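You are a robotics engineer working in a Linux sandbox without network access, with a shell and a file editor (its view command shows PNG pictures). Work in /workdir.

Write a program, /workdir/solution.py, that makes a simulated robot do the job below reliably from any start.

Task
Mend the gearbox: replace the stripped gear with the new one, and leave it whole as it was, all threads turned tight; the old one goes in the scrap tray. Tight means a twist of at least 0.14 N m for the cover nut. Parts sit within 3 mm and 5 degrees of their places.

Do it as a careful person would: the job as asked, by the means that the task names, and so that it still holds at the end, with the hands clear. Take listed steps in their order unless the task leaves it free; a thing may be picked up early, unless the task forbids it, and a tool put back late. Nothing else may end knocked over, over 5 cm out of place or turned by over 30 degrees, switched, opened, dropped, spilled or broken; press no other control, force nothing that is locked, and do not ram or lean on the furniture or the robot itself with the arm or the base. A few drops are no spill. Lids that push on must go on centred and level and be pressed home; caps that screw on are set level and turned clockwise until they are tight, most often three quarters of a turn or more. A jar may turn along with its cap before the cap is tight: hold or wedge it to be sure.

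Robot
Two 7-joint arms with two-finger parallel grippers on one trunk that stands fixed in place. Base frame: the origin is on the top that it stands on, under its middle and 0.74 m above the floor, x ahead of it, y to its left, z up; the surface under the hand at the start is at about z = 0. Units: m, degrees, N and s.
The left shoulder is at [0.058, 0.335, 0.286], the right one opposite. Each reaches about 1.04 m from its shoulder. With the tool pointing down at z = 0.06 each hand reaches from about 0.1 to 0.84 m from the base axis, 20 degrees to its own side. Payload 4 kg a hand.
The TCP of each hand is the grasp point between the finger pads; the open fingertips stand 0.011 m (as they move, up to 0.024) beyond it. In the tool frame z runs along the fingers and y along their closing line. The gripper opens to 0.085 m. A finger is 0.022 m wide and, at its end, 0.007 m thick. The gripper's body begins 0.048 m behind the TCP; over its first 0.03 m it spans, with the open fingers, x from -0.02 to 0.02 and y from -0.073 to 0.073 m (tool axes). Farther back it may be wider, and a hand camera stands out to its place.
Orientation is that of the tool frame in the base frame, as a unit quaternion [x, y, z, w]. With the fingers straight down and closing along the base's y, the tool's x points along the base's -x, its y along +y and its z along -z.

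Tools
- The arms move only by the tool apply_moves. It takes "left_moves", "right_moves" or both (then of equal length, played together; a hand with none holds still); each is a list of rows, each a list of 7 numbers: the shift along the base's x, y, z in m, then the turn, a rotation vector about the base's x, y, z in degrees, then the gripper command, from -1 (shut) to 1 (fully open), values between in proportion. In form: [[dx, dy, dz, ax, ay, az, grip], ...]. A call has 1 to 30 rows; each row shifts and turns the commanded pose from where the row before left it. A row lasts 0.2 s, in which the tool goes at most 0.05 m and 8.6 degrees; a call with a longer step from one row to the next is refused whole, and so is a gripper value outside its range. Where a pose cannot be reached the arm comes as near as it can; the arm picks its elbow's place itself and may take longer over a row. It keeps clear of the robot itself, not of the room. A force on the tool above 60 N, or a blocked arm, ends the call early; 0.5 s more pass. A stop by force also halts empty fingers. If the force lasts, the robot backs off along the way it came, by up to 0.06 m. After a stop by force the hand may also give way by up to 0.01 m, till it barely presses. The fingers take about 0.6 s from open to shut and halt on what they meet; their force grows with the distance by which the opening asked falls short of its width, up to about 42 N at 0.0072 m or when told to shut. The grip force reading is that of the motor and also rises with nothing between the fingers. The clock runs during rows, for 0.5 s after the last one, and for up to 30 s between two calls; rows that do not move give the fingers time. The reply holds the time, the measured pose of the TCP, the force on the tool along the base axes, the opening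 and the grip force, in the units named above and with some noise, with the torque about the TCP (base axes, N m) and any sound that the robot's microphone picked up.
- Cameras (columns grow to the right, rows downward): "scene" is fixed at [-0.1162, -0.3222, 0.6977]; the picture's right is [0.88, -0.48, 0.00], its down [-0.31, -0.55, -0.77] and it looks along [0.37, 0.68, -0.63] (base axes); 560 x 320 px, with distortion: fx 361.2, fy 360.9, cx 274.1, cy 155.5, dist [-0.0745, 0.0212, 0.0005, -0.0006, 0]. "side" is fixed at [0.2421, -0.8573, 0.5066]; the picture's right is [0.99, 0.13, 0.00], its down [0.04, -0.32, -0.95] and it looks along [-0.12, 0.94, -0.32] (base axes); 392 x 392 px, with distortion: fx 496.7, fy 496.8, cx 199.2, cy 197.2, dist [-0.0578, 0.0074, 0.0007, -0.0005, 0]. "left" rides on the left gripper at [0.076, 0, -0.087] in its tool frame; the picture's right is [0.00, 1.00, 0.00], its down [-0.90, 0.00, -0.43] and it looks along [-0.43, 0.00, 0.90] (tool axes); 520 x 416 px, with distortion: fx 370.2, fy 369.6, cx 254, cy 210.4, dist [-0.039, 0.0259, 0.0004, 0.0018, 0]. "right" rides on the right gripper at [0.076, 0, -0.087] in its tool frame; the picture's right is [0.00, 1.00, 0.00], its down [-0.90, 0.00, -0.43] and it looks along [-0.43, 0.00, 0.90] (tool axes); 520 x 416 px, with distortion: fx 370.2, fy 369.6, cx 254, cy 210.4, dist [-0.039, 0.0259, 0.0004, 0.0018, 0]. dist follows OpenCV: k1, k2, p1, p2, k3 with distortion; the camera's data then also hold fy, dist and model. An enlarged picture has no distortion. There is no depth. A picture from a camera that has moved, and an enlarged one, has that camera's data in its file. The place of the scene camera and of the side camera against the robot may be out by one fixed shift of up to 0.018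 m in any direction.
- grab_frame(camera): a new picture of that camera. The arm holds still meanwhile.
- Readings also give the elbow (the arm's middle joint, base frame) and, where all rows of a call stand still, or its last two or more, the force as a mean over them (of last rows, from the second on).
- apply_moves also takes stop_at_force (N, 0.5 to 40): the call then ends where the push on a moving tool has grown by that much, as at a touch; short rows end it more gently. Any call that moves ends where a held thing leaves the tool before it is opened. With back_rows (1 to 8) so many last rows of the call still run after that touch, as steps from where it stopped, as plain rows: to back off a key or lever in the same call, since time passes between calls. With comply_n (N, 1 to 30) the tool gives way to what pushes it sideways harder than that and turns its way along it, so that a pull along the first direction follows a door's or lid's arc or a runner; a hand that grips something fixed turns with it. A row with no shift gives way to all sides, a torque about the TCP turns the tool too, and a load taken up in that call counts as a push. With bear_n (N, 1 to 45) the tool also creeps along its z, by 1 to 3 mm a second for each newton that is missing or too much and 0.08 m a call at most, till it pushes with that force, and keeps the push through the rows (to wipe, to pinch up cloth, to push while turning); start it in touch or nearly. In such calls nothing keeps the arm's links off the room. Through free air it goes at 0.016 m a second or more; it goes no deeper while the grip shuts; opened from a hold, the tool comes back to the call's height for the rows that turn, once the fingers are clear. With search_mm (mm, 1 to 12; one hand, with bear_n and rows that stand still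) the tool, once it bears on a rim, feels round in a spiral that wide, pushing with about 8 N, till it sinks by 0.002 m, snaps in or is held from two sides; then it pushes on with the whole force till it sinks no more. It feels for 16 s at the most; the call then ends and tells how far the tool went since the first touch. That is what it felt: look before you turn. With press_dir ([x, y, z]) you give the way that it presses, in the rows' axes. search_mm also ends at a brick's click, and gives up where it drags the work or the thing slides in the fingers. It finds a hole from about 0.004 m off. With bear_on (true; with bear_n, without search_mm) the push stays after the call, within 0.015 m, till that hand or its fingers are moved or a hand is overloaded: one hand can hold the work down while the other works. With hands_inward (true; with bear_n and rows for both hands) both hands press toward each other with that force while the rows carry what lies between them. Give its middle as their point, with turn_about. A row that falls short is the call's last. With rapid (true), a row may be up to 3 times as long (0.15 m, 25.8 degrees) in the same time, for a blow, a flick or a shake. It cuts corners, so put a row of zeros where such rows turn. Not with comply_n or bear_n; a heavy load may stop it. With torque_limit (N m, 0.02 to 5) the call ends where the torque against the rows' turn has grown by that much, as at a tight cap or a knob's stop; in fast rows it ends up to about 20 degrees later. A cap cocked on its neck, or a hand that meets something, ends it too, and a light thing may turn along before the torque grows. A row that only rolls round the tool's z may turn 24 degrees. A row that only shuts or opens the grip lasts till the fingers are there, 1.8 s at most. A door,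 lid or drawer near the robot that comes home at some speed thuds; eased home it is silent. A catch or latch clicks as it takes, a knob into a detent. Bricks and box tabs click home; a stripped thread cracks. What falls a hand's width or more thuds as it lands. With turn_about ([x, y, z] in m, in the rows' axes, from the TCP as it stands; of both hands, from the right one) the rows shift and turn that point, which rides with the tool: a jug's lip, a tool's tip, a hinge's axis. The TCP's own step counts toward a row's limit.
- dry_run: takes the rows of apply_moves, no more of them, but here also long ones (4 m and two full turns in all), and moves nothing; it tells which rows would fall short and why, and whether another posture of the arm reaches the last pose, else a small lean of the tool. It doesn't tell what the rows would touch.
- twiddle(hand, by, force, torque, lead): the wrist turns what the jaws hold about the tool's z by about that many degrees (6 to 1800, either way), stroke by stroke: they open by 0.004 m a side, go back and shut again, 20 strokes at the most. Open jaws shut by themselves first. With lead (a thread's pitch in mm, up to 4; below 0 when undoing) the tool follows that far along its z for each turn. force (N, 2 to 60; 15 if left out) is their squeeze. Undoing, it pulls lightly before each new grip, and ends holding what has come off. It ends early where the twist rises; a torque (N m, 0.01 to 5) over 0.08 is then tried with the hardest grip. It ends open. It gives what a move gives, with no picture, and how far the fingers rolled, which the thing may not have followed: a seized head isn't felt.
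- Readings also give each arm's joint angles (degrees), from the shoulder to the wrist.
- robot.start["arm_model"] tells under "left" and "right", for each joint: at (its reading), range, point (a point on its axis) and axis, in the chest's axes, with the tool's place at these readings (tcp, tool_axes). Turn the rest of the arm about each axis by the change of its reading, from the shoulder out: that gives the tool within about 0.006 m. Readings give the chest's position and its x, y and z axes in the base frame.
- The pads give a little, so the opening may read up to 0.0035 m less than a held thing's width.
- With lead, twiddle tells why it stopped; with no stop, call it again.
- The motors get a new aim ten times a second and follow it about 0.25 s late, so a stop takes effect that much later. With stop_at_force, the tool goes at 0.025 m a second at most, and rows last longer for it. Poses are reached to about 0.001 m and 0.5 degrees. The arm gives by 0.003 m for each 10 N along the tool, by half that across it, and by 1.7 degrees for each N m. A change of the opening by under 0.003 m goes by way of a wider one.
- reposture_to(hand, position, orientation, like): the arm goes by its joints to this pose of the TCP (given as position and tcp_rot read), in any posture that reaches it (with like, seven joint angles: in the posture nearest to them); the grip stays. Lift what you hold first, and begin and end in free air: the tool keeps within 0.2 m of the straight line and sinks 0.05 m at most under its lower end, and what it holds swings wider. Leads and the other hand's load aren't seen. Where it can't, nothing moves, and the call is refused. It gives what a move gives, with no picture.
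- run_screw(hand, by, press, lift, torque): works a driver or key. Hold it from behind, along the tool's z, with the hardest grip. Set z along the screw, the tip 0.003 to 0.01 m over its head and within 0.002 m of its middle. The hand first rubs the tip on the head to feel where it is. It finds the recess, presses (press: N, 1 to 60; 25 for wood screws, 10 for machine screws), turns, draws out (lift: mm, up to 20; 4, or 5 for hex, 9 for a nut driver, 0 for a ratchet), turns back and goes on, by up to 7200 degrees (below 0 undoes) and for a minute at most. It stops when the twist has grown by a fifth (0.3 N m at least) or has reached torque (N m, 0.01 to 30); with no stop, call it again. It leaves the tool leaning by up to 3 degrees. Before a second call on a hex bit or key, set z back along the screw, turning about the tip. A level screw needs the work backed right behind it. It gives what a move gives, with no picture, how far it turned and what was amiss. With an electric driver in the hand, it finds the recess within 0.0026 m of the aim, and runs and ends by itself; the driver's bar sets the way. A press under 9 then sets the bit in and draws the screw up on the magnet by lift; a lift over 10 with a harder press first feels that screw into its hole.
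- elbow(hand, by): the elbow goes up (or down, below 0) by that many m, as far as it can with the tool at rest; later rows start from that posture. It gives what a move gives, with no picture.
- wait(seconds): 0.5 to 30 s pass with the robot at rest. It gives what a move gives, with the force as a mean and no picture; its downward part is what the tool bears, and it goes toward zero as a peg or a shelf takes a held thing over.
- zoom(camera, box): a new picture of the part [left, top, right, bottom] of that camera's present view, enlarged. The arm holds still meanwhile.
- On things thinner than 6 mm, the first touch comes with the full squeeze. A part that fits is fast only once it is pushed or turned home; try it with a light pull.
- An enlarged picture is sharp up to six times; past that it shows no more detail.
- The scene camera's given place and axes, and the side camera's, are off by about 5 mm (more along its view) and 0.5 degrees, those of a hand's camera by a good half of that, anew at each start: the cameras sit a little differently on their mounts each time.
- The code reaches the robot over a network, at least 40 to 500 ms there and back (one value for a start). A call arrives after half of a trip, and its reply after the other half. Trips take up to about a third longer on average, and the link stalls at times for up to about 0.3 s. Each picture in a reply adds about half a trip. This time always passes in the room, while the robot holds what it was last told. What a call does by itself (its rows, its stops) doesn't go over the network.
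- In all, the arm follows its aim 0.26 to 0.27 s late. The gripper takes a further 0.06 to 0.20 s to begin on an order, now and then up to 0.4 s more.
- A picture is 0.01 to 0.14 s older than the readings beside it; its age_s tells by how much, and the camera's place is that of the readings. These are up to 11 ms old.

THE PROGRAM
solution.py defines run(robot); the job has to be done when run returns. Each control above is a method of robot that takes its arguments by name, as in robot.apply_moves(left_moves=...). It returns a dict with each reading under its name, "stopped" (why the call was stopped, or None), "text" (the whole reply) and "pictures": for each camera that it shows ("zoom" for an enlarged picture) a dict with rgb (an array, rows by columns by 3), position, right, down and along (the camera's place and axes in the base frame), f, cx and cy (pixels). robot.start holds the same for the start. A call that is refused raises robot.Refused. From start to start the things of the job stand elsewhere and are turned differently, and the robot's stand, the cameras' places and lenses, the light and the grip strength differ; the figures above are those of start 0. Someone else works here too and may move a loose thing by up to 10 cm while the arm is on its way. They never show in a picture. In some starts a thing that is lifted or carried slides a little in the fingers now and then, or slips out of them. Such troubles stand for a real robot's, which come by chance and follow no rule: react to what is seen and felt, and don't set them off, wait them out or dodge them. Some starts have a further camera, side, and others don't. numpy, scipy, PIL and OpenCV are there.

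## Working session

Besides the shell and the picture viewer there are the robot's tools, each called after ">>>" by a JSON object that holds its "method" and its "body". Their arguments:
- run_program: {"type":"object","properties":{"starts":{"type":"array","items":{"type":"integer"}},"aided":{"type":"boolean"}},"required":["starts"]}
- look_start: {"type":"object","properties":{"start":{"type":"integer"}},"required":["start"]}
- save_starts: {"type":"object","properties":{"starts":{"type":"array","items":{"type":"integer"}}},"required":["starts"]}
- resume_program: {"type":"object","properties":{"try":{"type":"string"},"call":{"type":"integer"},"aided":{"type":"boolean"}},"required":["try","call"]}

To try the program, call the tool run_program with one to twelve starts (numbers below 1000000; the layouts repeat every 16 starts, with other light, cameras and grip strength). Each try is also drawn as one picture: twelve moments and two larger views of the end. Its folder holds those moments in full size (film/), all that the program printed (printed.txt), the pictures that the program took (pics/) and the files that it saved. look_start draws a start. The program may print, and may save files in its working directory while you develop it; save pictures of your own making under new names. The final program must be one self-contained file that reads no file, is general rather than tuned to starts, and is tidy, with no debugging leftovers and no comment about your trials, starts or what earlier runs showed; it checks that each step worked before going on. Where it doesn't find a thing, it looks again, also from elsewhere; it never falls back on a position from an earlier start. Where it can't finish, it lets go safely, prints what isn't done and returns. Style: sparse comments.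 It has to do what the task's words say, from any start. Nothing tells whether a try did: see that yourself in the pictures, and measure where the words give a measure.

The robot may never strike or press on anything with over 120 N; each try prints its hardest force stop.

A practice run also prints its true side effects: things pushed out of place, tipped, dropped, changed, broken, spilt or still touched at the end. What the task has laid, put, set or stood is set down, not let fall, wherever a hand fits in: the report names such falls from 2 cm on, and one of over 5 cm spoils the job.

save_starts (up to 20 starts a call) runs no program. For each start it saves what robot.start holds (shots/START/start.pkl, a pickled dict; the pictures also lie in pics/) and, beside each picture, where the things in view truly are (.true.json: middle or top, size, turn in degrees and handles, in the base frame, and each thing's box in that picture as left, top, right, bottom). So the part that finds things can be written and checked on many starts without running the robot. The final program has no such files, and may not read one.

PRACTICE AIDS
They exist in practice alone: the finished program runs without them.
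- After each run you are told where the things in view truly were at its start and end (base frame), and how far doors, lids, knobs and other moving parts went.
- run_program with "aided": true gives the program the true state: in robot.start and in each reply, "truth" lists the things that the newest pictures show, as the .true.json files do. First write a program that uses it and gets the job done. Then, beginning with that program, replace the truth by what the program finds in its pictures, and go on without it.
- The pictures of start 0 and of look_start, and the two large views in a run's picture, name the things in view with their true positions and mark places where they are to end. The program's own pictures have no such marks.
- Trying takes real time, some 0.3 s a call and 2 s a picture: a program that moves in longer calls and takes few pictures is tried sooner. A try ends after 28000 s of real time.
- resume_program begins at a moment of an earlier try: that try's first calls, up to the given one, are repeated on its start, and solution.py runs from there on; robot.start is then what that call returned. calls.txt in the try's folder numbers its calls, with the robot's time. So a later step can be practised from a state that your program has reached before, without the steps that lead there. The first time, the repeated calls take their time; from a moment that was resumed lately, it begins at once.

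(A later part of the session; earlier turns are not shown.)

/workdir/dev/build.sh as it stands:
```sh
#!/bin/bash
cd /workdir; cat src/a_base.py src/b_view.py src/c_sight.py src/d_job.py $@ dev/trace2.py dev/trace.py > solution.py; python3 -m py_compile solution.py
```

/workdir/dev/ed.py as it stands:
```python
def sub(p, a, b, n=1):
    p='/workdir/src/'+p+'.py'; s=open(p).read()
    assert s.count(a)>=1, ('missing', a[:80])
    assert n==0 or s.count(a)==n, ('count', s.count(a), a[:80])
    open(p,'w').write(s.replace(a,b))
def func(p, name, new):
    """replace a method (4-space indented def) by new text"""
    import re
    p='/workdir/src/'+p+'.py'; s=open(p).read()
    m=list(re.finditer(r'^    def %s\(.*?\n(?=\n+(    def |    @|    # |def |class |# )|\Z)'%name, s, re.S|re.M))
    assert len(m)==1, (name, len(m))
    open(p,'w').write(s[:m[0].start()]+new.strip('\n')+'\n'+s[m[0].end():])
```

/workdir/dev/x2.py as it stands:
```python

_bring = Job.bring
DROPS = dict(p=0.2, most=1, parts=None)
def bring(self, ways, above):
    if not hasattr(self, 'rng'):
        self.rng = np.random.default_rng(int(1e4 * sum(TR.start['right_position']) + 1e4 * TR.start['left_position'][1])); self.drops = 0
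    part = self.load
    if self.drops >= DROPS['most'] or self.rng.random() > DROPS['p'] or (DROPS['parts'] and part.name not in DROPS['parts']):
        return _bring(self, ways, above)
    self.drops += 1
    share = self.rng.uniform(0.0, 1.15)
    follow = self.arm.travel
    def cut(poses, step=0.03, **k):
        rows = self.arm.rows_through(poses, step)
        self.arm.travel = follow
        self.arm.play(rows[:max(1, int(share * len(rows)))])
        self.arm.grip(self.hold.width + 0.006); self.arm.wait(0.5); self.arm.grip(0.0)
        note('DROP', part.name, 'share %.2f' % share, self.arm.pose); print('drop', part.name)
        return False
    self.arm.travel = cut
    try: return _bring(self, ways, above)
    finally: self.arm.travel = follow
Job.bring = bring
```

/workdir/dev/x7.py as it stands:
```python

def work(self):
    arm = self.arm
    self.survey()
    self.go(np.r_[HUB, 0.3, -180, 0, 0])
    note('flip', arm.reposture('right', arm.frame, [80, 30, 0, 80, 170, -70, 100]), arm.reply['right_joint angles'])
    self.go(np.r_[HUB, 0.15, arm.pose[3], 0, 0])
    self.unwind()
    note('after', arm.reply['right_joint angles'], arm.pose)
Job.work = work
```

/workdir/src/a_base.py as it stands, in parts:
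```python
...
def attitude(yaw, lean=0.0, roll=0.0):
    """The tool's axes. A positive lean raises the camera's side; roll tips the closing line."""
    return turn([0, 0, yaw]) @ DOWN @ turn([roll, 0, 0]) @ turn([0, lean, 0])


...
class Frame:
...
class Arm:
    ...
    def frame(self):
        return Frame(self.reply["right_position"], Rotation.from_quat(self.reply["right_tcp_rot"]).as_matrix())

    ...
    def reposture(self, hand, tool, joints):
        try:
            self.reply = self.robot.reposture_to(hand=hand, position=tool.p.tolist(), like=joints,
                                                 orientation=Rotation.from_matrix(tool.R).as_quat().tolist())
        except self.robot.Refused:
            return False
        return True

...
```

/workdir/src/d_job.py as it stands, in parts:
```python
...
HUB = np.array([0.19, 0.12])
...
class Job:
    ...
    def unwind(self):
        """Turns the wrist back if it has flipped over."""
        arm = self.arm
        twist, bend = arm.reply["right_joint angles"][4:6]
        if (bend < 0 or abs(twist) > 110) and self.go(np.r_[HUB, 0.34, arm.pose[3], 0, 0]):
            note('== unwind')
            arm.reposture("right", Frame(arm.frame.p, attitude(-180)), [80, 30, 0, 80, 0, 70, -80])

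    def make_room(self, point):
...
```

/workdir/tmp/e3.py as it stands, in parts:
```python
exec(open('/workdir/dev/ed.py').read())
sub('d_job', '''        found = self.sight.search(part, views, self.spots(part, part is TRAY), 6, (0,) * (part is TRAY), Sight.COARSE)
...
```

>>> {"method": "run_program", "body": {"starts": [64]}}

```text
start 64: the program ran to its end; ended at 78 s after 42 calls; force stops 0; side effects: none; picture: runs/048_start64/film.png
truly, at the start (base frame, m): new gear middle [0.262, 0.419, 0.024], turned -95.0 degrees; clutch spindle middle [0.16, 0.173, 0.057], turned -90.0 degrees; gear cover middle [0.16, 0.19, 0.058], turned -90.0 degrees; cover nut middle [0.16, 0.228, 0.069], turned -90.0 degrees; stripped gear middle [0.16, 0.197, 0.046], turned -90.0 degrees; scrap tray top [0.177, 0.039, 0.004], turned -106.0 degrees; gearbox leaflet middle [0.391, 0.153, 0.133], turned -90.0 degrees; scrap tray middle [0.177, 0.039, 0.013], turned -106.0 degrees; former cheek middle [0.213, -0.192, 0.02], turned -88.0 degrees; coil former leaflet middle [0.384, -0.36, 0.133], turned -90.0 degrees; former cheek middle [0.125, -0.192, 0.02], turned -90.0 degrees; cheek rest middle [0.125, -0.192, 0.009], turned -90.0 degrees
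truly, at the end (base frame, m): new gear middle [0.262, 0.419, 0.024], turned -95.0 degrees; clutch spindle middle [0.16, 0.173, 0.057], turned -90.0 degrees; gear cover middle [0.16, 0.19, 0.058], turned -90.0 degrees; cover nut middle [0.16, 0.228, 0.069], turned -90.0 degrees; stripped gear middle [0.16, 0.197, 0.046], turned -90.0 degrees; scrap tray top [0.177, 0.039, 0.004], turned -106.0 degrees; gearbox leaflet middle [0.391, 0.153, 0.133], turned -90.0 degrees; scrap tray middle [0.177, 0.039, 0.013], turned -106.0 degrees; gear block middle [0.17, 0.335, 0.009], turned -90.0 degrees; former cheek middle [0.213, -0.192, 0.02], turned -88.0 degrees
The gearbox is mended.
sim 78 s, real 80 s, 42 calls
```

```bash
cd /workdir; tail -12 runs/048_start64/log.txt | cut -c1-260; tail -6 runs/048_start64/joints.txt | cut -c1-150
```

```text
34 dry ok
35 app13 t56.0 [191.3 120.9 299.9] y-180.1 l0.1 F[-0.1, 0.2, -0.5] M[-0.01, 0.02, 0.0] w85.3 g0  E[7, -17, 67] 
36 rep t71.4 [191.5 120.7 300.4] y180.1 l0.2 F[0.1, -0.2, 0.3] M[-0.01, 0.02, -0.01] w85.3 g0  E[9, -17, 67] 
# flip True [82.9, 22.4, 13.8, 79.9, 174.7, -78.1, 111.1]
37 dry ok
38 app7 t74.0 [189.9 120.4 149.7] y180.1 l-0.0 F[0.4, 0.9, 0.0] M[0.03, 0.01, -0.01] w85.3 g0  E[6, -10, 64] 
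39 dry ok
40 app8 t76.8 [189.4 119.9 340.2] y180.1 l0.1 F[-0.5, 0.3, -1.1] M[0.01, 0.0, -0.02] w85.3 g0  E[6, -17, 67] 
# == unwind
41 reposture_to REFUSED it found no way there; nothing moved
# after [92.8, 22.5, 29.7, 74.3, 169.1, -85.8, 115.8] [0.1894, 0.1199, 0.3402, 180.1147, 0.1147, 0.1145]
42 app1 t78.0 [189.3 119.9 339.1] y180.1 l0.0 F[0.0, 0.3, 0.0] M[0.05, 0.0, -0.01] w85.3 g0  E[6, -17, 67] 
(32, 'apply_moves', [100.8, 42.3, 38.5, 84.5, -28.1, 63.0, -146.6], [0.0127, -0.0504, 0.5977], [0.1604, 0.1886, 0.1398], [0.708, -0.706, -0.001, 0.001
(35, 'apply_moves', [87.5, 22.9, 21.1, 80.0, -8.1, 78.4, -66.4], [0.0733, -0.1664, 0.6719], [0.1913, 0.1209, 0.2999], [1.0, -0.001, 0.001, -0.002], [[
(36, 'reposture_to', [82.9, 22.4, 13.8, 79.9, 174.7, -78.1, 111.1], [0.0852, -0.1686, 0.6739], [0.1915, 0.1207, 0.3004], [1.0, 0.001, 0.002, -0.002], 
(38, 'apply_moves', [91.2, 32.4, 26.4, 96.3, 163.3, -55.4, 121.3], [0.059, -0.1041, 0.6417], [0.1899, 0.1204, 0.1497], [1.0, 0.001, 0.0, 0.001], [[0.0
(40, 'apply_moves', [92.8, 22.5, 29.7, 74.3, 169.1, -85.8, 115.8], [0.0556, -0.1662, 0.6742], [0.1894, 0.1199, 0.3402], [1.0, 0.001, 0.001, -0.001], [
(42, 'apply_moves', [92.8, 22.7, 29.6, 74.3, 169.0, -85.8, 115.8], [0.0577, -0.1666, 0.6725], [0.1893, 0.1199, 0.3391], [1.0, 0.001, 0.0, 0.0], [[0.0,
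```

```bash
cd /workdir; cat > tmp/e1.py <<'EOF'
exec(open('/workdir/dev/ed.py').read())
sub('d_job','''            arm.reposture("right", Frame(arm.frame.p, attitude(-180)), [80, 30, 0, 80, 0, 70, -80])
''','''            any(arm.reposture("right", Frame([*HUB, height], attitude(yaw)), [80, 30, 0, 80, 0, 70, yaw + 100])
                for yaw in (-180, -90, 0) for height in (0.3, 0.38))
''')
EOF
python3 tmp/e1.py; dev/build.sh dev/x7.py
```

```text
(no output)
```

>>> {"method": "run_program", "body": {"starts": [64], "aided": true}}

```text
start 64: the program ran to its end; ended at 95 s after 42 calls; force stops 0; side effects: none; picture: runs/049_start64/film.png
truly, at the start (base frame, m): new gear middle [0.262, 0.419, 0.024], turned -95.0 degrees; clutch spindle middle [0.16, 0.173, 0.057], turned -90.0 degrees; gear cover middle [0.16, 0.19, 0.058], turned -90.0 degrees; cover nut middle [0.16, 0.228, 0.069], turned -90.0 degrees; stripped gear middle [0.16, 0.197, 0.046], turned -90.0 degrees; scrap tray top [0.177, 0.039, 0.004], turned -106.0 degrees; gearbox leaflet middle [0.391, 0.153, 0.133], turned -90.0 degrees; scrap tray middle [0.177, 0.039, 0.013], turned -106.0 degrees; former cheek middle [0.213, -0.192, 0.02], turned -88.0 degrees; coil former leaflet middle [0.384, -0.36, 0.133], turned -90.0 degrees; former cheek middle [0.125, -0.192, 0.02], turned -90.0 degrees; cheek rest middle [0.125, -0.192, 0.009], turned -90.0 degrees
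truly, at the end (base frame, m): new gear middle [0.262, 0.419, 0.024], turned -95.0 degrees; clutch spindle middle [0.16, 0.173, 0.057], turned -90.0 degrees; gear cover middle [0.16, 0.19, 0.058], turned -90.0 degrees; cover nut middle [0.16, 0.228, 0.069], turned -90.0 degrees; stripped gear middle [0.16, 0.197, 0.046], turned -90.0 degrees; scrap tray top [0.177, 0.039, 0.004], turned -106.0 degrees; gearbox leaflet middle [0.391, 0.153, 0.133], turned -90.0 degrees; scrap tray middle [0.177, 0.039, 0.013], turned -106.0 degrees; gear block middle [0.17, 0.335, 0.009], turned -90.0 degrees; former cheek middle [0.213, -0.192, 0.02], turned -88.0 degrees; former cheek middle [0.125, -0.192, 0.02], turned -90.0 degrees; cheek rest middle [0.125, -0.192, 0.009], turned -90.0 degrees; former cheek middle [0.037, -0.192, 0.02], turned -92.0 degrees
The gearbox is mended.
sim 95 s, real 84 s, 42 calls
```

```bash
cd /workdir; tail -9 runs/049_start64/log.txt | cut -c1-200
```

```text
# flip True [82.6, 22.1, 13.7, 80.5, 174.6, -77.6, 111.5]
37 dry ok
38 app6 t75.7 [189.8 119.6 150.4] y180.3 l0.2 F[0.4, 0.4, 0.4] M[-0.02, 0.05, -0.02] w85.3 g0  E[6, -10, 64] 
39 dry ok
40 app8 t78.7 [189.6 120.8 340.5] y180.3 l0.2 F[0.6, 0.2, 0.0] M[-0.01, -0.01, 0.0] w85.3 g0  E[6, -16, 68] forme[213, -192, 20] y-88 t0 
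# == unwind
41 rep t93.7 [189.9 120.1 300.0] y-179.8 l-0.1 F[0.8, 0.6, -0.3] M[0.05, 0.02, 0.01] w85.3 g0  E[11, -18, 67] forme[37, -192, 20] y-92 t0 
# after [74.0, 22.3, 0.6, 79.7, -0.4, 77.8, -73.2] [0.1899, 0.1201, 0.3, -179.771, -0.1141, 0.2294]
42 app1 t94.7 [189.8 120.1 300.1] y-179.8 l-0.1 F[-1.3, 0.6, 0.0] M[0.03, -0.03, -0.01] w85.3 g0  E[11, -18, 67] 
```

```bash
cd /workdir; for r in runs/046_start*; do echo -n "${r#runs/046_} "; awk '/== slip/{f=1} f&&/^[0-9]+ app/{ if (match($0,/ g[0-9]+/)) g=substr($0,RSTART+2,RLENGTH-2); if (g+0>G) G=g+0; if (match($0,/nut\[[^]]*\] y-?[0-9]+/)) {s=substr($0,RSTART,RLENGTH); sub(/.* y/,"",s); printf "y%s ", s}} f&&/^# twist/{printf "T%s ", $3} END{print " grip", G}' $r/log.txt; done; grep -n -B14 -A34 "== slip" runs/046_start64/log.txt | cut -c1-210 | grep -v "pic \|dry" | head -40
```

```text
start64 y13 T0.15 y11 T0.11 y9 T0.15 y7 T-0.1  grip 33
start65 y44 y30 T0.15 y30 y28 T0.12 y28 y26 T0.12 y24 T0.16  grip 32
start66 y40 T0.19 T-0.13  grip 41
start67 y56 y56 y44 T0.13 y42 T0.13 y40 T0.14 y38 T0.15 y37 T0.14  grip 29
start68 y40 T0.15 y37 T0.12 y35 T0.16  grip 36
start69  grip 
start70 y42 T0.12 y40 T0.17 y37 T0.15 y35 T0.08  grip 32
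start71 y38 T-0.09 y37 T-0.13  grip 44
start72 y42 T0.03 y39 T0.18 y38 T0.1 y37 y36 T0.11 y35 T0.1 y34 T0.07  grip 26
start73 y-2 y-19 T0.1 y-21 T0.08 y-23 T0.14  grip 36
start74 y45 T0.02 y44 T0.0 y41 T0.06 y39 T0.12 y37 T0.08 y36 T0.11 T0.12  grip 22
start75 y39 T0.15 y36 T0.14 y34 T0.14  grip 36
390-327 app20 t602.7 [160.6 230.4 91.7] y-92.8 l0.4 F[-0.1, 0.3, -0.5] M[-0.02, 0.01, 0.04] w27.7 g0  E[16, -4, 57] 
391-328 app1 t604.0 [160.2 231.5 92.6] y-92.8 l0.5 F[-2.2, 1.2, 1.0] M[0.03, 0.05, 0.01] w20.1 g32  E[16, -4, 57] nut[160, 228, 70] y101 t0 
392-329 app17 t608.6 [159.3 223.6 92.0] y-285.4 l0.9 F[-2.1, -6.4, 2.1] M[-0.06, 0.1, 0.02] w20.1 g33 torq=0.08 E[3, -1, 55] nut[160, 228, 70] y-91 t0 
393-330 app20 t614.2 [160.5 232.9 90.7] y-92.4 l0.7 F[0.2, 0.1, 1.1] M[-0.03, -0.01, 0.02] w28.2 g0  E[16, -4, 57] nut[160, 227, 70] y-91 t0 
394-331 app1 t615.2 [160.3 230.7 90.2] y-92.4 l0.5 F[-0.2, 0.8, -0.5] M[0.03, 0.02, 0.01] w28.2 g0  E[16, -3, 57] 
395-332 app1 t616.1 [160.3 230.6 91.8] y-92.4 l0.5 F[0.8, 0.6, 0.2] M[-0.04, 0.0, -0.04] w28.2 g0  E[16, -4, 57] 
396-333 app1 t617.2 [160.0 230.5 91.9] y-92.4 l0.5 F[-0.5, 0.3, 0.2] M[0.0, 0.03, 0.05] w20.1 g33  E[16, -4, 57] nut[160, 228, 70] y-91 t0 
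397-334 app17 t621.4 [159.5 224.7 91.3] y-285.5 l0.8 F[0.7, -2.6, -0.2] M[-0.06, 0.0, -0.02] w20.1 g33 torq=0.08 E[2, -1, 55] nut[160, 228, 69] y76 t0 
398-335 app20 t626.3 [160.0 231.9 91.0] y-92.4 l0.4 F[-0.5, -0.1, -0.1] M[-0.02, 0.02, 0.06] w28.1 g0  E[16, -3, 57] 
399-336 app1 t627.3 [160.1 229.8 89.3] y-92.5 l0.5 F[0.3, 0.2, -0.1] M[-0.02, -0.01, 0.0] w28.1 g0  E[16, -4, 57] 
400-337 app1 t628.6 [159.9 229.9 89.7] y-92.5 l0.6 F[-1.0, 0.4, -0.4] M[0.01, 0.07, 0.0] w20.1 g32  E[16, -4, 57] 
401-338 app17 t630.4 [162.0 229.1 90.0] y-138.8 l0.5 F[-0.7, -0.1, -0.2] M[0.03, -0.02, -0.08] w20.1 g32 torq=0.08 E[12, -3, 58] nut[160, 228, 69] y30 t0 stopped in row 6 (right hand): the torque grew by the am
403-# nut gap -1.0416 0.80 err [0.0, 0.9, -1.0] t0/0
404:# == slip
405-340 app5 t632.8 [161.2 229.0 89.9] y-158.9 l0.5 F[0.1, -0.1, -1.3] M[-0.02, -0.03, 0.02] w27.6 g0  E[11, -3, 57] 
406-341 app1 t634.2 [161.3 228.3 89.6] y-158.9 l0.5 F[0.0, -1.3, 0.8] M[-0.06, -0.05, -0.03] w19.9 g33  E[11, -3, 57] 
407-342 app30 t645.3 [161.5 226.7 89.9] y-218.6 l0.5 F[-2.0, 1.5, 0.1] M[0.03, 0.06, 0.15] w19.9 g33 torq=0.25 E[7, -2, 57] nut[160, 228, 69] y13 t0 
408-# twist 0.15
409-343 app8 t648.0 [162.7 226.9 90.6] y-159.2 l0.3 F[0.3, 0.2, 0.1] M[0.04, 0.01, 0.0] w28.0 g0  E[12, -3, 58] new g[160, 197, 46] y-93 t0 
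410-344 app1 t649.0 [161.1 228.4 90.2] y-159.3 l0.4 F[0.2, 0.9, -0.2] M[0.0, 0.02, 0.0] w28.0 g0  E[11, -3, 57] 
411-345 app1 t650.1 [161.3 228.1 90.2] y-159.3 l0.3 F[0.1, 0.1, -0.1] M[-0.07, -0.06, 0.1] w20.0 g33  E[11, -3, 57] 
412-346 app30 t660.0 [161.1 226.5 90.4] y-218.8 l0.1 F[0.3, -0.2, 1.1] M[0.0, 0.06, 0.11] w20.0 g33 torq=0.25 E[7, -2, 57] nut[160, 228, 69] y11 t0 
413-# twist 0.11
414-347 app8 t662.6 [162.9 228.5 89.8] y-159.1 l0.3 F[0.2, 0.9, 0.4] M[-0.06, 0.0, 0.02] w28.1 g0  E[11, -3, 57] 
415-348 app1 t663.5 [161.2 228.3 91.1] y-159.3 l0.3 F[0.1, 0.0, 0.7] M[-0.01, -0.01, -0.01] w28.1 g0  E[11, -3, 57] 
416-349 app1 t664.7 [161.4 228.3 90.9] y-159.2 l0.3 F[0.7, 0.1, -0.4] M[0.1, -0.02, 0.06] w20.0 g33  E[11, -3, 57] 
417-350 app30 t674.2 [161.7 226.0 91.0] y-219.2 l0.3 F[2.1, 3.2, 0.6] M[0.04, -0.08, 0.15] w20.0 g33 torq=0.25 E[7, -2, 57] nut[160, 228, 69] y9 t0 
418-# twist 0.15
419-351 app9 t677.0 [160.8 227.8 89.9] y-159.1 l0.4 F[1.0, -0.4, 0.6] M[0.0, 0.01, -0.03] w28.3 g0  E[11, -3, 57] new g[160, 197, 46] y-94 t0 
420-352 app1 t677.9 [162.6 228.3 90.3] y-159.3 l0.4 F[0.6, -0.1, 1.0] M[-0.06, -0.02, 0.02] w28.3 g0  E[11, -3, 57] 
421-353 app1 t679.0 [162.4 228.6 90.4] y-159.3 l0.4 F[-1.1, 1.2, -0.2] M[-0.07, 0.0, 0.03] w19.9 g33  E[11, -3, 57] 
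422-354 app30 t687.4 [162.4 226.6 90.5] y-206.1 l0.5 F[0.0, -0.4, -0.6] M[-0.05, 0.02, -0.1] w19.9 g33 torq=0.25 E[8, -2, 57] nut[160, 228, 69] y7 t0 stopped in row 25 (right hand): the torque grew by the amoun
423-# twist -0.1
424-355 app1 t688.7 [162.4 226.5 90.4] y-206.0 l0.6 F[-0.3, 0.7, 0.9] M[-0.04, -0.03, 0.0] w28.1 g0  E[8, -2, 57] new g[160, 197, 46] y-93 t0 
425-356 app5 t690.4 [162.7 226.3 135.8] y-206.0 l0.5 F[-0.9, 0.3, -0.1] M[0.03, 0.01, 0.02] w28.1 g0  E[8, -4, 59] forme[213, -192, 20] y-88 t0 
426-357 app1 t692.0 [162.7 226.3 135.3] y-206.0 l0.5 F[-0.8, -0.3, -0.4] M[-0.04, 0.07, 0.0] w85.3 g0  E[8, -4, 59] 
428-359 app10 t695.3 [160.4 190.1 130.3] y-269.8 l0.2 F[-0.1, 0.8, -0.8] M[-0.04, -0.01, 0.0] w85.3 g0  E[3, -5, 60] forme[37, -192, 20] y-92 t0 
430-# look cover 0.54 err [-0.0, -0.2, -0.0] t0/0
432-# nut gap -0.5322 0.84 err [-0.2, -0.1, -0.5] t0/0
433-362 app5 t698.0 [159.4 190.5 220.9] y-269.7 l0.0 F[0.6, -0.5, -0.6] M[-0.02, -0.01, -0.01] w85.3 g0  E[3, -8, 63] 
```

```bash
cd /workdir; dev/build.sh dev/x2.py
```

```text
(no output)
```

>>> {"method": "run_program", "body": {"starts": [69,78,84,86,82,88,89,90,91,92], "aided": true}}

```text
start 69: the program ran to its end; ended at 772 s after 474 calls; force stops 0; side effects: none; picture: runs/050_start69/film.png
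truly, at the start (base frame, m): new gear middle [0.229, 0.102, 0.024], turned -15.0 degrees; clutch spindle middle [0.16, 0.223, 0.057], turned -90.0 degrees; gear cover middle [0.16, 0.24, 0.058], turned -90.0 degrees; cover nut middle [0.16, 0.278, 0.069], turned -90.0 degrees; stripped gear middle [0.16, 0.247, 0.046], turned -90.0 degrees; scrap tray top [0.071, 0.169, 0.004], turned -8.0 degrees; gearbox leaflet middle [0.385, 0.264, 0.133], turned -88.0 degrees; former cheek middle [0.213, -0.142, 0.02], turned -88.0 degrees; gear block middle [0.17, 0.385, 0.009], turned -90.0 degrees; coil former leaflet middle [0.384, -0.31, 0.133], turned -90.0 degrees
truly, at the end (base frame, m): new gear middle [0.16, 0.247, 0.046], turned -15.0 degrees; clutch spindle middle [0.16, 0.222, 0.057], turned -88.0 degrees; gear cover middle [0.16, 0.239, 0.058], turned -90.0 degrees; cover nut middle [0.16, 0.278, 0.069], turned -140.0 degrees; stripped gear middle [0.071, 0.168, 0.028], turned -91.0 degrees; scrap tray top [0.071, 0.169, 0.004], turned -8.0 degrees; scrap tray middle [0.071, 0.169, 0.013], turned -8.0 degrees; gear block middle [0.17, 0.385, 0.009], turned -90.0 degrees; gearbox leaflet middle [0.385, 0.264, 0.133], turned -88.0 degrees; former cheek middle [0.125, -0.142, 0.02], turned -90.0 degrees; former cheek middle [0.213, -0.142, 0.02], turned -88.0 degrees; cheek rest middle [0.125, -0.142, 0.009], turned -90.0 degrees; former cheek middle [0.037, -0.142, 0.02], turned -92.0 degrees
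drop spindle
The spindle has slipped out.
The gearbox is mended.
sim 772 s, real 974 s, 474 calls

start 78: the program ran to its end; ended at 968 s after 581 calls; force stops 0; side effects: none; picture: runs/050_start78/film.png
truly, at the start (base frame, m): clutch spindle middle [0.16, 0.173, 0.057], turned -90.0 degrees; gear cover middle [0.16, 0.19, 0.058], turned -90.0 degrees; cover nut middle [0.16, 0.228, 0.069], turned -90.0 degrees; stripped gear middle [0.16, 0.197, 0.046], turned -90.0 degrees; scrap tray top [0.121, 0.0, 0.004], turned -64.0 degrees; gearbox leaflet middle [0.367, 0.194, 0.133], turned -88.0 degrees; former cheek middle [0.213, -0.192, 0.02], turned -88.0 degrees; scrap tray middle [0.121, 0.0, 0.013], turned -64.0 degrees; gear block middle [0.17, 0.335, 0.009], turned -90.0 degrees; former cheek middle [0.125, -0.192, 0.02], turned -90.0 degrees; cheek rest middle [0.125, -0.192, 0.009], turned -90.0 degrees; coil former leaflet middle [0.384, -0.36, 0.133], turned -90.0 degrees
truly, at the end (base frame, m): new gear middle [0.16, 0.197, 0.046], turned -171.0 degrees; clutch spindle middle [0.16, 0.173, 0.057], turned -90.0 degrees; gear cover middle [0.159, 0.19, 0.058], turned -91.0 degrees; cover nut middle [0.16, 0.228, 0.069], turned 8.0 degrees; stripped gear middle [0.122, 0.001, 0.028], turned -44.0 degrees; scrap tray top [0.121, 0.0, 0.004], turned -64.0 degrees; scrap tray middle [0.121, 0.0, 0.013], turned -64.0 degrees; former cheek middle [0.125, -0.192, 0.02], turned -90.0 degrees; former cheek middle [0.037, -0.192, 0.02], turned -92.0 degrees; cheek rest middle [0.125, -0.192, 0.009], turned -90.0 degrees; former cheek middle [0.213, -0.192, 0.02], turned -88.0 degrees; gearbox leaflet middle [0.367,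 0.194, 0.133], turned -88.0 degrees; gear block middle [0.17, 0.335, 0.009], turned -90.0 degrees
There is no way to put the new gear down.
drop new gear
The new gear has slipped out.
The gearbox is mended.
sim 968 s, real 1181 s, 581 calls

start 84: the program ran to its end; ended at 738 s after 370 calls; force stops 0; side effects: none; picture: runs/050_start84/film.png
truly, at the start (base frame, m): new gear middle [0.05, 0.146, 0.024], turned -16.0 degrees; clutch spindle middle [0.16, 0.173, 0.057], turned -90.0 degrees; gear cover middle [0.16, 0.19, 0.058], turned -90.0 degrees; cover nut middle [0.16, 0.228, 0.069], turned -90.0 degrees; stripped gear middle [0.16, 0.197, 0.046], turned -90.0 degrees; scrap tray top [0.123, 0.037, 0.004], turned -91.0 degrees; gearbox leaflet middle [0.36, 0.206, 0.133], turned -85.0 degrees; gear block middle [0.17, 0.335, 0.009], turned -90.0 degrees; scrap tray middle [0.123, 0.037, 0.013], turned -91.0 degrees; former cheek middle [0.213, -0.192, 0.02], turned -88.0 degrees
truly, at the end (base frame, m): new gear middle [0.16, 0.197, 0.046], turned -16.0 degrees; clutch spindle middle [0.16, 0.173, 0.057], turned -101.0 degrees; gear cover middle [0.16, 0.19, 0.058], turned -90.0 degrees; cover nut middle [0.16, 0.228, 0.069], turned 42.0 degrees; stripped gear middle [0.121, 0.036, 0.028], turned -75.0 degrees; scrap tray top [0.123, 0.037, 0.004], turned -91.0 degrees; gearbox leaflet middle [0.36, 0.206, 0.133], turned -85.0 degrees; gear block middle [0.17, 0.335, 0.009], turned -90.0 degrees; scrap tray middle [0.123, 0.037, 0.013], turned -91.0 degrees; former cheek middle [0.125, -0.192, 0.02], turned -90.0 degrees; former cheek middle [0.213, -0.192, 0.02], turned -88.0 degrees; cheek rest middle [0.125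, -0.192, 0.009], turned -90.0 degrees; former cheek middle [0.037, -0.192, 0.02], turned -92.0 degrees
drop stripped gear
The stripped gear has slipped out.
The gearbox is mended.
sim 738 s, real 862 s, 370 calls

start 86: the program ran to its end; ended at 1212 s after 616 calls; force stops 0; side effects: sg nut on the floor; picture: runs/050_start86/film.png
truly, at the start (base frame, m): new gear middle [0.249, 0.389, 0.024], turned -141.0 degrees; clutch spindle middle [0.16, 0.173, 0.057], turned -90.0 degrees; gear cover middle [0.16, 0.19, 0.058], turned -90.0 degrees; cover nut middle [0.16, 0.228, 0.069], turned -90.0 degrees; stripped gear middle [0.16, 0.197, 0.046], turned -90.0 degrees; scrap tray top [0.209, 0.003, 0.004], turned -124.0 degrees; gearbox leaflet middle [0.389, 0.204, 0.133], turned -90.0 degrees; scrap tray middle [0.209, 0.003, 0.013], turned -124.0 degrees; gear block middle [0.17, 0.335, 0.009], turned -90.0 degrees; former cheek middle [0.213, -0.192, 0.02], turned -88.0 degrees
truly, at the end (base frame, m): new gear middle [0.249, 0.389, 0.024], turned -141.0 degrees; clutch spindle middle [0.161, 0.173, 0.057], turned -90.0 degrees; gear cover middle [0.161, 0.19, 0.058], turned -89.0 degrees; cover nut middle [-0.665, 0.899, -0.73], turned 115.0 degrees; stripped gear middle [0.16, 0.197, 0.046], turned -91.0 degrees; scrap tray top [0.209, 0.003, 0.004], turned -124.0 degrees; scrap tray middle [0.209, 0.003, 0.013], turned -124.0 degrees; gearbox leaflet middle [0.389, 0.204, 0.133], turned -90.0 degrees; gear block middle [0.17, 0.335, 0.009], turned -90.0 degrees; former cheek middle [0.213, -0.192, 0.02], turned -88.0 degrees; former cheek middle [0.125, -0.192, 0.02], turned -90.0 degrees; cheek rest middle [0.125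, -0.192, 0.009], turned -90.0 degrees; former cheek middle [0.037, -0.192, 0.02], turned -92.0 degrees
drop nut
The nut has slipped out.
The nut is out of reach.
The nut is out of reach.
The nut is out of reach.
The nut is out of reach.
The nut is out of reach.
The nut is out of reach.
The nut is out of reach.
The nut is out of reach.
The nut is out of reach.
The nut is out of reach.
The nut is out of reach.
The nut is out of reach.
The nut is out of reach.
The nut is out of reach.
Not finished: too much has gone wrong. Not in place: stripped gear, new gear, spindle, cover, nut.
sim 1212 s, real 1365 s, 616 calls

start 82: the program ran to its end; ended at 825 s after 455 calls; force stops 0; side effects: none; picture: runs/050_start82/film.png
truly, at the start (base frame, m): new gear middle [0.241, 0.186, 0.024], turned 70.0 degrees; clutch spindle middle [0.16, 0.173, 0.057], turned -90.0 degrees; gear cover middle [0.16, 0.19, 0.058], turned -90.0 degrees; cover nut middle [0.16, 0.228, 0.069], turned -90.0 degrees; stripped gear middle [0.16, 0.197, 0.046], turned -90.0 degrees; scrap tray top [0.044, 0.172, 0.004], turned -12.0 degrees; gearbox leaflet middle [0.391, 0.178, 0.133], turned -90.0 degrees; former cheek middle [0.213, -0.192, 0.02], turned -88.0 degrees; former cheek middle [0.125, -0.192, 0.02], turned -90.0 degrees; cheek rest middle [0.125, -0.192, 0.009], turned -90.0 degrees; gear block middle [0.17, 0.335, 0.009], turned -90.0 degrees; scrap tray middle [0.044, 0.172, 0.013], turned -12.0 degrees; coil former leaflet middle [0.384, -0.36, 0.133], turned -90.0 degrees
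truly, at the end (base frame, m): new gear middle [0.16, 0.197, 0.046], turned 71.0 degrees; clutch spindle middle [0.16, 0.173, 0.057], turned -86.0 degrees; gear cover middle [0.16, 0.19, 0.058], turned -90.0 degrees; cover nut middle [0.16, 0.228, 0.069], turned 18.0 degrees; stripped gear middle [0.043, 0.172, 0.028], turned -99.0 degrees; scrap tray top [0.044, 0.172, 0.004], turned -12.0 degrees; scrap tray middle [0.044, 0.172, 0.013], turned -12.0 degrees; gear block middle [0.17, 0.335, 0.009], turned -90.0 degrees; gearbox leaflet middle [0.391, 0.178, 0.133], turned -90.0 degrees; former cheek middle [0.125, -0.192, 0.02], turned -90.0 degrees; former cheek middle [0.213, -0.192, 0.02], turned -88.0 degrees; cheek rest middle [0.125, -0.192, 0.009], turned -90.0 degrees; former cheek middle [0.037, -0.192, 0.02], turned -92.0 degrees
drop nut
The nut has slipped out.
The new gear is not where it was.
The gearbox is mended.
sim 825 s, real 980 s, 455 calls

start 88: the program ran to its end; ended at 1072 s after 754 calls; force stops 0; side effects: none; picture: runs/050_start88/film.png
truly, at the start (base frame, m): new gear middle [0.242, 0.301, 0.024], turned -83.0 degrees; clutch spindle middle [0.16, 0.173, 0.057], turned -90.0 degrees; gear cover middle [0.16, 0.19, 0.058], turned -90.0 degrees; cover nut middle [0.16, 0.228, 0.069], turned -90.0 degrees; stripped gear middle [0.16, 0.197, 0.046], turned -90.0 degrees; scrap tray top [0.175, 0.06, 0.004], turned 11.0 degrees; gearbox leaflet middle [0.384, 0.19, 0.133], turned -90.0 degrees; scrap tray middle [0.175, 0.06, 0.013], turned 11.0 degrees; former cheek middle [0.213, -0.192, 0.02], turned -88.0 degrees; gear block middle [0.17, 0.335, 0.009], turned -90.0 degrees
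truly, at the end (base frame, m): new gear middle [0.16, 0.197, 0.046], turned -83.0 degrees; clutch spindle middle [0.085, 0.467, 0.011], turned -123.0 degrees; gear cover middle [0.192, -0.107, 0.004], turned -93.0 degrees; cover nut middle [0.06, 0.129, 0.007], turned 54.0 degrees; stripped gear middle [0.222, -0.019, 0.028], turned -90.0 degrees; scrap tray top [0.221, -0.019, 0.004], turned -12.0 degrees; gear block middle [0.17, 0.335, 0.009], turned -90.0 degrees; gearbox leaflet middle [0.384, 0.19, 0.133], turned -90.0 degrees
drop spindle
The spindle has slipped out.
The spindle had to be drawn into the open.
No hold on the spindle.
No hold on the spindle.
No hold on the spindle.
No hold on the spindle.
No hold on the spindle.
No hold on the spindle.
No hold on the spindle.
The spindle does not come down to the bench.
There is no way to put the spindle down.
The cover is not where it was.
Not finished: the spindle is nowhere to be seen. Not in place: spindle, cover, nut.
sim 1072 s, real 1375 s, 754 calls

start 89: the program ran to its end; ended at 644 s after 369 calls; force stops 0; side effects: none; picture: runs/050_start89/film.png
truly, at the start (base frame, m): new gear middle [0.041, 0.111, 0.024], turned -163.0 degrees; clutch spindle middle [0.16, 0.173, 0.057], turned -90.0 degrees; gear cover middle [0.16, 0.19, 0.058], turned -90.0 degrees; cover nut middle [0.16, 0.228, 0.069], turned -90.0 degrees; stripped gear middle [0.16, 0.197, 0.046], turned -90.0 degrees; scrap tray top [0.14, 0.022, 0.004], turned -74.0 degrees; gearbox leaflet middle [0.36, 0.202, 0.133], turned -92.0 degrees; scrap tray middle [0.14, 0.022, 0.013], turned -74.0 degrees; former cheek middle [0.213, -0.192, 0.02], turned -88.0 degrees; gear block middle [0.17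, 0.335, 0.009], turned -90.0 degrees; former cheek middle [0.125, -0.192, 0.02], turned -90.0 degrees
truly, at the end (base frame, m): new gear middle [0.16, 0.197, 0.046], turned -163.0 degrees; clutch spindle middle [0.16, 0.173, 0.057], turned -90.0 degrees; gear cover middle [0.159, 0.19, 0.058], turned -90.0 degrees; cover nut middle [0.16, 0.228, 0.069], turned -23.0 degrees; stripped gear middle [0.14, 0.02, 0.028], turned -91.0 degrees; scrap tray top [0.14, 0.022, 0.004], turned -74.0 degrees; gearbox leaflet middle [0.36, 0.202, 0.133], turned -92.0 degrees; gear block middle [0.17, 0.335, 0.009], turned -90.0 degrees; scrap tray middle [0.14, 0.022, 0.013], turned -74.0 degrees; former cheek middle [0.125, -0.192, 0.02], turned -90.0 degrees; former cheek middle [0.213, -0.192, 0.02], turned -88.0 degrees; cheek rest middle [0.125, -0.192, 0.009], turned -90.0 degrees; former cheek middle [0.037, -0.192, 0.02], turned -92.0 degrees
drop stripped gear
The stripped gear has slipped out.
The gearbox is mended.
sim 644 s, real 772 s, 369 calls

start 90: the program ran to its end; ended at 667 s after 341 calls; force stops 0; side effects: none; picture: runs/050_start90/film.png
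truly, at the start (base frame, m): new gear middle [0.065, 0.218, 0.024], turned -33.0 degrees; clutch spindle middle [0.16, 0.173, 0.057], turned -90.0 degrees; gear cover middle [0.16, 0.19, 0.058], turned -90.0 degrees; cover nut middle [0.16, 0.228, 0.069], turned -90.0 degrees; stripped gear middle [0.16, 0.197, 0.046], turned -90.0 degrees; scrap tray top [0.126, 0.012, 0.004], turned -117.0 degrees; gearbox leaflet middle [0.356, 0.119, 0.133], turned -91.0 degrees; scrap tray middle [0.126, 0.012, 0.013], turned -117.0 degrees; former cheek middle [0.213, -0.192, 0.02], turned -88.0 degrees; gear block middle [0.17, 0.335, 0.009], turned -90.0 degrees; former cheek middle [0.125, -0.192, 0.02], turned -90.0 degrees; cheek rest middle [0.125, -0.192, 0.009], turned -90.0 degrees
truly, at the end (base frame, m): new gear middle [-0.081, 0.4, 0.02], turned -32.0 degrees; clutch spindle middle [0.19, -0.031, 0.031], turned -79.0 degrees; gear cover middle [0.19, -0.07, 0.004], turned -90.0 degrees; cover nut middle [0.06, 0.13, 0.007], turned 60.0 degrees; stripped gear middle [0.126, 0.012, 0.028], turned -45.0 degrees; scrap tray top [0.126, 0.012, 0.004], turned -117.0 degrees; gearbox leaflet middle [0.356, 0.119, 0.133], turned -91.0 degrees; scrap tray middle [0.126, 0.012, 0.013], turned -117.0 degrees; former cheek middle [0.213, -0.192, 0.02], turned -88.0 degrees; former cheek middle [0.125, -0.192, 0.02], turned -90.0 degrees; cheek rest middle [0.125, -0.192, 0.009], turned -90.0 degrees; former cheek middle [0.037, -0.192, 0.02], turned -92.0 degrees; gear block middle [0.17, 0.335, 0.009], turned -90.0 degrees; coil former leaflet middle [0.384, -0.36, 0.133], turned -90.0 degrees
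The new gear is not where it was.
Not finished: the new gear is nowhere to be seen. Not in place: new gear, spindle, cover, nut.
sim 667 s, real 858 s, 341 calls

start 91: the program ran to its end; ended at 811 s after 393 calls; force stops 0; side effects: none; picture: runs/050_start91/film.png
truly, at the start (base frame, m): new gear middle [0.081, 0.05, 0.024], turned -161.0 degrees; clutch spindle middle [0.16, 0.173, 0.057], turned -90.0 degrees; gear cover middle [0.16, 0.19, 0.058], turned -90.0 degrees; cover nut middle [0.16, 0.228, 0.069], turned -90.0 degrees; stripped gear middle [0.16, 0.197, 0.046], turned -90.0 degrees; scrap tray top [0.196, 0.071, 0.004], turned -80.0 degrees; gearbox leaflet middle [0.362, 0.207, 0.133], turned -89.0 degrees; scrap tray middle [0.196, 0.071, 0.013], turned -80.0 degrees; gear block middle [0.17, 0.335, 0.009], turned -90.0 degrees; former cheek middle [0.213, -0.192, 0.02], turned -88.0 degrees; former cheek middle [0.125, -0.192, 0.02], turned -90.0 degrees
truly, at the end (base frame, m): new gear middle [0.16, 0.197, 0.046], turned -178.0 degrees; clutch spindle middle [0.16, 0.172, 0.057], turned -154.0 degrees; gear cover middle [0.16, 0.189, 0.058], turned -90.0 degrees; cover nut middle [0.16, 0.228, 0.069], turned 35.0 degrees; stripped gear middle [0.196, 0.071, 0.028], turned -89.0 degrees; scrap tray top [0.196, 0.071, 0.004], turned -80.0 degrees; gearbox leaflet middle [0.362, 0.207, 0.133], turned -89.0 degrees; scrap tray middle [0.196, 0.071, 0.013], turned -80.0 degrees; gear block middle [0.17, 0.335, 0.009], turned -90.0 degrees; former cheek middle [0.125, -0.192, 0.02], turned -90.0 degrees; former cheek middle [0.213, -0.192, 0.02], turned -88.0 degrees; cheek rest middle [0.125, -0.192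, 0.009], turned -90.0 degrees; former cheek middle [0.037, -0.192, 0.02], turned -92.0 degrees
drop nut
The nut has slipped out.
The gearbox is mended.
sim 811 s, real 928 s, 393 calls

start 92: the program ran to its end; ended at 1066 s after 605 calls; force stops 0; side effects: none; picture: runs/050_start92/film.png
truly, at the start (base frame, m): new gear middle [0.264, 0.421, 0.024], turned 65.0 degrees; clutch spindle middle [0.16, 0.173, 0.057], turned -90.0 degrees; gear cover middle [0.16, 0.19, 0.058], turned -90.0 degrees; cover nut middle [0.16, 0.228, 0.069], turned -90.0 degrees; stripped gear middle [0.16, 0.197, 0.046], turned -90.0 degrees; scrap tray top [0.189, 0.03, 0.004], turned -87.0 degrees; gearbox leaflet middle [0.354, 0.138, 0.133], turned -93.0 degrees; scrap tray middle [0.189, 0.03, 0.013], turned -87.0 degrees; gear block middle [0.17, 0.335, 0.009], turned -90.0 degrees; former cheek middle [0.213, -0.192, 0.02], turned -88.0 degrees
truly, at the end (base frame, m): new gear middle [0.16, 0.197, 0.046], turned 66.0 degrees; clutch spindle middle [0.16, 0.172, 0.057], turned -89.0 degrees; gear cover middle [0.161, 0.19, 0.058], turned -90.0 degrees; cover nut middle [0.16, 0.228, 0.069], turned -19.0 degrees; stripped gear middle [0.188, 0.03, 0.028], turned 36.0 degrees; scrap tray top [0.189, 0.03, 0.004], turned -87.0 degrees; gearbox leaflet middle [0.354, 0.138, 0.133], turned -93.0 degrees; gear block middle [0.17, 0.335, 0.009], turned -90.0 degrees; scrap tray middle [0.189, 0.03, 0.013], turned -87.0 degrees; former cheek middle [0.125, -0.192, 0.02], turned -90.0 degrees; former cheek middle [0.213, -0.192, 0.02], turned -88.0 degrees; cheek rest middle [0.125, -0.192, 0.009], turned -90.0 degrees; former cheek middle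 [0.037, -0.192, 0.02], turned -92.0 degrees
drop stripped gear
The stripped gear has slipped out.
The gearbox is mended.
sim 1066 s, real 1240 s, 605 calls
```

```bash
cd /workdir; grep "^#" runs/050_start90/log.txt | cut -c1-230 | sed -n '/== pick new gear/,$p' | head -60; grep -o "new g\[[^]]*\] y[-0-9]* t[0-9]*" runs/050_start90/log.txt | uniq | head -40 | tr '\n' ';'
```

```text
# == pick new gear
# look new gear 0.08 err [144.0, -176.4, 4.0] t0/37
# TROUBLE the new gear is not where it was
# == find new gear
# lying 0.14 err [8.2, -259.6, -5.5] t112/37
# lying 0.19 err [354.0, -30.3, 0.7] t37/37
# lying 0.22 err [108.9, -7.1, -5.5] t112/37
# guesses [('0.17 0.45', 'err [346.3, -453.1, -1.0] t79/37'), ('0.16 0.45', 'err [343.2, -450.1, -2.2] t44/37'), ('0.17 0.42', 'err [274.4, -400.9, 43.6] t81/37'), ('0.16 0.45', 'err [335.9, -444.2, -3.8] t67/37')]
# watch 0.00 None
# inspect new gear 0.30 err [352.9, -453.9, -5.5] t110/37
# watch 0.00 None
# inspect new gear 0.25 err [281.3, -448.1, -5.5] t112/37
# lying 0.00 None
# lying 0.18 err [358.1, -88.3, 0.7] t37/37
# lying 0.27 err [343.7, -303.7, -5.5] t112/37
# lying 0.18 err [97.0, -89.4, 0.7] t37/37
# guesses [('0.20 0.47', 'err [346.5, -401.4, 8.6] t84/37'), ('0.16 0.48', 'err [344.2, -403.7, -7.1] t72/37'), ('0.14 0.54', 'err [359.1, -215.0, 17.8] t71/37'), ('0.12 0.54', 'err [348.1, -235.3, 9.9] t66/37')]
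# watch 0.00 None
# inspect new gear 0.26 err [354.4, -410.2, -5.5] t112/37
# watch 0.00 None
# inspect new gear 0.24 err [351.2, -226.6, 0.7] t37/37
# lying 0.17 err [-4.2, -262.9, -5.5] t112/37
# lying 0.20 err [386.4, -7.8, -5.5] t112/37
# lying 0.17 err [85.1, -70.5, -5.5] t112/37
# lying 0.22 err [346.2, -485.0, 0.7] t37/37
# guesses [('0.18 0.44', 'err [351.8, -472.8, -10.6] t102/37'), ('0.15 0.50', 'err [235.9, -175.2, 21.0] t141/37'), ('0.15 0.50', 'err [236.1, -175.3, 21.3] t141/37'), ('0.15 0.45', 'err [348.2, -476.9, 2.2] t68/37')]
# watch 0.00 None
# inspect new gear 0.25 err [238.0, -202.8, 25.8] t7/37
# lying 0.28 err [345.1, -476.1, -5.5] t112/37
# lying 0.18 err [358.0, -88.0, 0.7] t37/37
# lying 0.18 err [67.9, -59.8, 0.7] t37/37
# lying 0.20 err [348.1, -466.2, -5.5] t112/37
# guesses [('0.20 0.46', 'err [346.6, -399.3, 7.9] t87/37'), ('0.17 0.46', 'err [346.1, -388.7, 5.5] t92/37'), ('0.17 0.46', 'err [345.8, -401.5, 0.8] t75/37'), ('0.11 0.53', 'err [347.9, -234.1, 7.6] t72/37')]
# watch 0.30 err [344.7, -469.4, -5.5] t112/37
# inspect new gear 0.26 err [354.6, -395.8, -5.5] t112/37
# Traceback (most recent call last):
new g[65, 218, 24] y-33 t0;new g[27, 267, 20] y-30 t37;new g[22, 273, 20] y-30 t37;new g[20, 276, 20] y-30 t37;new g[16, 281, 20] y-30 t37;new g[13, 284, 20] y-30 t37;new g[7, 292, 20] y-30 t37;new g[-4, 304, 20] y-30 t37;new g[-6, 307, 20] y-30 t37;new g[-12, 314, 20] y-30 t37;new g[-14, 317, 20] y-30 t37;new g[-16, 319, 20] y-30 t37;new g[-17, 321, 20] y-30 t37;new g[-19, 323, 20] y-30 t37;new g[-22, 326, 20] y-30 t37;new g[-24, 329, 20] y-30 t37;new g[-27, 332, 20] y-30 t37;new g[-34, 341, 20] y-30 t37;new g[-41, 349, 20] y-30 t37;new g[-43, 352, 20] y-30 t37;new g[-45, 354, 20] y-30 t37;new g[-49, 359, 20] y-30 t37;new g[-50, 361, 20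] y-30 t37;new g[-52, 363, 20] y-30 t37;new g[-58, 370, 20] y-30 t37;new g[-65, 379, 20] y-30 t37;new g[-67, 381, 20] y-30 t37;new g[-72, 387, 20] y-30 t37;new g[-75, 391, 20] y-30 t37;new g[-77, 393, 20] y-30 t37;new g[-80, 396, 20] y-30 t37;new g[-81, 400, 20] y-32 t37;
```

```bash
cd /workdir; grep "^#" runs/050_start86/log.txt | cut -c1-200 | sed -n '/DROP/,$p' | head -40; grep -o "nut\[[^]]*\] y[-0-9]* t[0-9]*" runs/050_start86/log.txt | uniq | tail -12 | tr '\n' ';'
```

```text
# DROP nut share 0.45 [0.1524, 0.1736, 0.1206, -91.945, 0.0851, -0.2417]
# TROUBLE the nut has slipped out
# == find nut
# lying 0.00 None
# lying 0.00 None
# lying 0.00 None
# guesses [('0.56 0.43', 'err [989.8, -784.7, 782.5] t135/90'), ('0.55 0.42', 'err [988.9, -784.2, 783.1] t138/90'), ('0.55 0.42', 'err [989.0, -784.2, 782.9] t138/90'), ('0.55 0.40', 'err [992.1, -78
# watch 0.00 None
# inspect nut 0.57 err [992.7, -783.7, 783.6] t61/90
# == pick nut
# TROUBLE the nut is out of reach
# == find nut
# lying 0.00 None
# lying 0.00 None
# lying 0.00 None
# guesses [('0.39 0.27', 'err [993.5, -783.6, 786.0] t63/90'), ('0.32 0.27', 'err [984.6, -783.8, 785.8] t74/90'), ('0.46 0.16', 'err [999.9, -559.0, 740.2] t111/90'), ('0.26 0.21', 'err [909.9, -1039
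# watch 0.00 None
# inspect nut 0.56 err [992.6, -783.6, 783.6] t61/90
# == pick nut
# TROUBLE the nut is out of reach
# == find nut
# lying 0.00 None
# lying 0.00 None
# lying 0.00 None
# guesses [('0.31 0.25', 'err [989.8, -783.3, 780.9] t87/90'), ('0.30 0.26', 'err [982.3, -784.1, 797.3] t87/90'), ('0.25 0.22', 'err [868.6, -605.6, 752.8] t44/90'), ('0.23 0.23', 'err [858.5, -594.0
# watch 0.00 None
# inspect nut 0.57 err [992.6, -783.7, 783.8] t61/90
# == pick nut
# TROUBLE the nut is out of reach
# == find nut
# lying 0.00 None
# lying 0.00 None
# lying 0.00 None
# guesses [('0.37 0.26', 'err [993.3, -783.9, 786.0] t63/90'), ('0.37 0.26', 'err [993.3, -783.8, 785.7] t62/90'), ('0.30 0.20', 'err [780.1, -690.4, 744.0] t127/90'), ('0.28 0.20', 'err [914.0, -1029
# watch 0.00 None
# inspect nut 0.57 err [992.7, -783.8, 783.3] t61/90
# == pick nut
# TROUBLE the nut is out of reach
# == find nut
# lying 0.00 None
nut[160, 228, 74] y32 t0;nut[160, 227, 75] y-135 t0;nut[160, 228, 75] y-135 t0;nut[160, 227, 76] y58 t0;nut[160, 225, 81] y58 t0;nut[160, 225, 89] y58 t0;nut[152, 170, 100] y59 t0;nut[-35, 146, 11] y22 t77;nut[-368, 399, -691] y87 t120;nut[-532, 608, -730] y114 t90;nut[-647, 860, -730] y-65 t90;nut[-665, 899, -730] y115 t90;
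```

```bash
cd /workdir; grep -n "pic \|new g\[" runs/050_start90/log.txt | sed -n '/look new gear/,$p' | cut -c1-60 | grep pic | head -30 | tr '\n' ';'; cat dev/pv.py | head -30
```

```text
209:175 pic look new gear;218:181 pic around new gear;227:189 pic around new gear;233:194 pic around new gear;239:198 pic inspect new gear;241:200 pic inspect new gear;243:202 pic inspect new gear;247:205 pic inspect new gear;252:210 pic inspect new gear;256:214 pic inspect new gear;260:217 pic inspect new gear;262:219 pic inspect new gear;264:221 pic inspect new gear;268:224 pic inspect new gear;271:227 pic inspect new gear;275:231 pic inspect new gear;279:234 pic tour;283:237 pic tour;287:240 pic tour;292:244 pic tour;297:247 pic inspect new gear;299:249 pic inspect new gear;301:251 pic inspect new gear;305:254 pic inspect new gear;308:257 pic inspect new gear;312:261 pic inspect new gear;317:265 pic inspect new gear;319:267 pic inspect new gear;321:269 pic inspect new gear;325:272 pic inspect new gear;import sys, pickle, glob, cv2, numpy as np
def load(run):
    out=[]
    with open(f'/workdir/runs/{run}/pics.pkl','rb') as f:
        while True:
            try: p=pickle.load(f)
            except Exception: break
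            out.append(p)
    return out
def rgb(p): return cv2.imdecode(p['png'],cv2.IMREAD_COLOR)
def sheet(ims, cols, w, path='/workdir/tmp/a.png', labels=None):
    h=int(w*0.8); rows=(len(ims)+cols-1)//cols
    S=np.zeros((rows*h,cols*w,3),np.uint8)
    for i,im in enumerate(ims):
        if im.ndim==2: im=np.dstack([im]*3)
        s=min(w/im.shape[1],h/im.shape[0]); im=cv2.resize(im,None,fx=s,fy=s,interpolation=cv2.INTER_AREA)[:h,:w]
        im=np.ascontiguousarray(im)
        if labels: cv2.putText(im,str(labels[i]),(3,13),0,0.42,(255,255,0),1)
        S[i//cols*h:i//cols*h+im.shape[0], i%cols*w:i%cols*w+im.shape[1]]=im
    cv2.imwrite(path,S[...,::-1])
if __name__=='__main__':
    cols,w=int(sys.argv[1]),int(sys.argv[2]); ims=[];lab=[]
    for d in sorted(glob.glob('/workdir/runs/'+sys.argv[3])):
        run=d.split('/')[-1]
        for p in load(run):
            if len(sys.argv)==4 or any(a==str(p['n']) or (not a.isdigit() and p['tag'].startswith(a)) for a in sys.argv[4:]):
                ims.append(rgb(p)); lab.append(f"{run[4:].replace('start','s')} {p['n']} {p['tag']}")
    sheet(ims,cols,w,labels=lab); print(len(ims))
```

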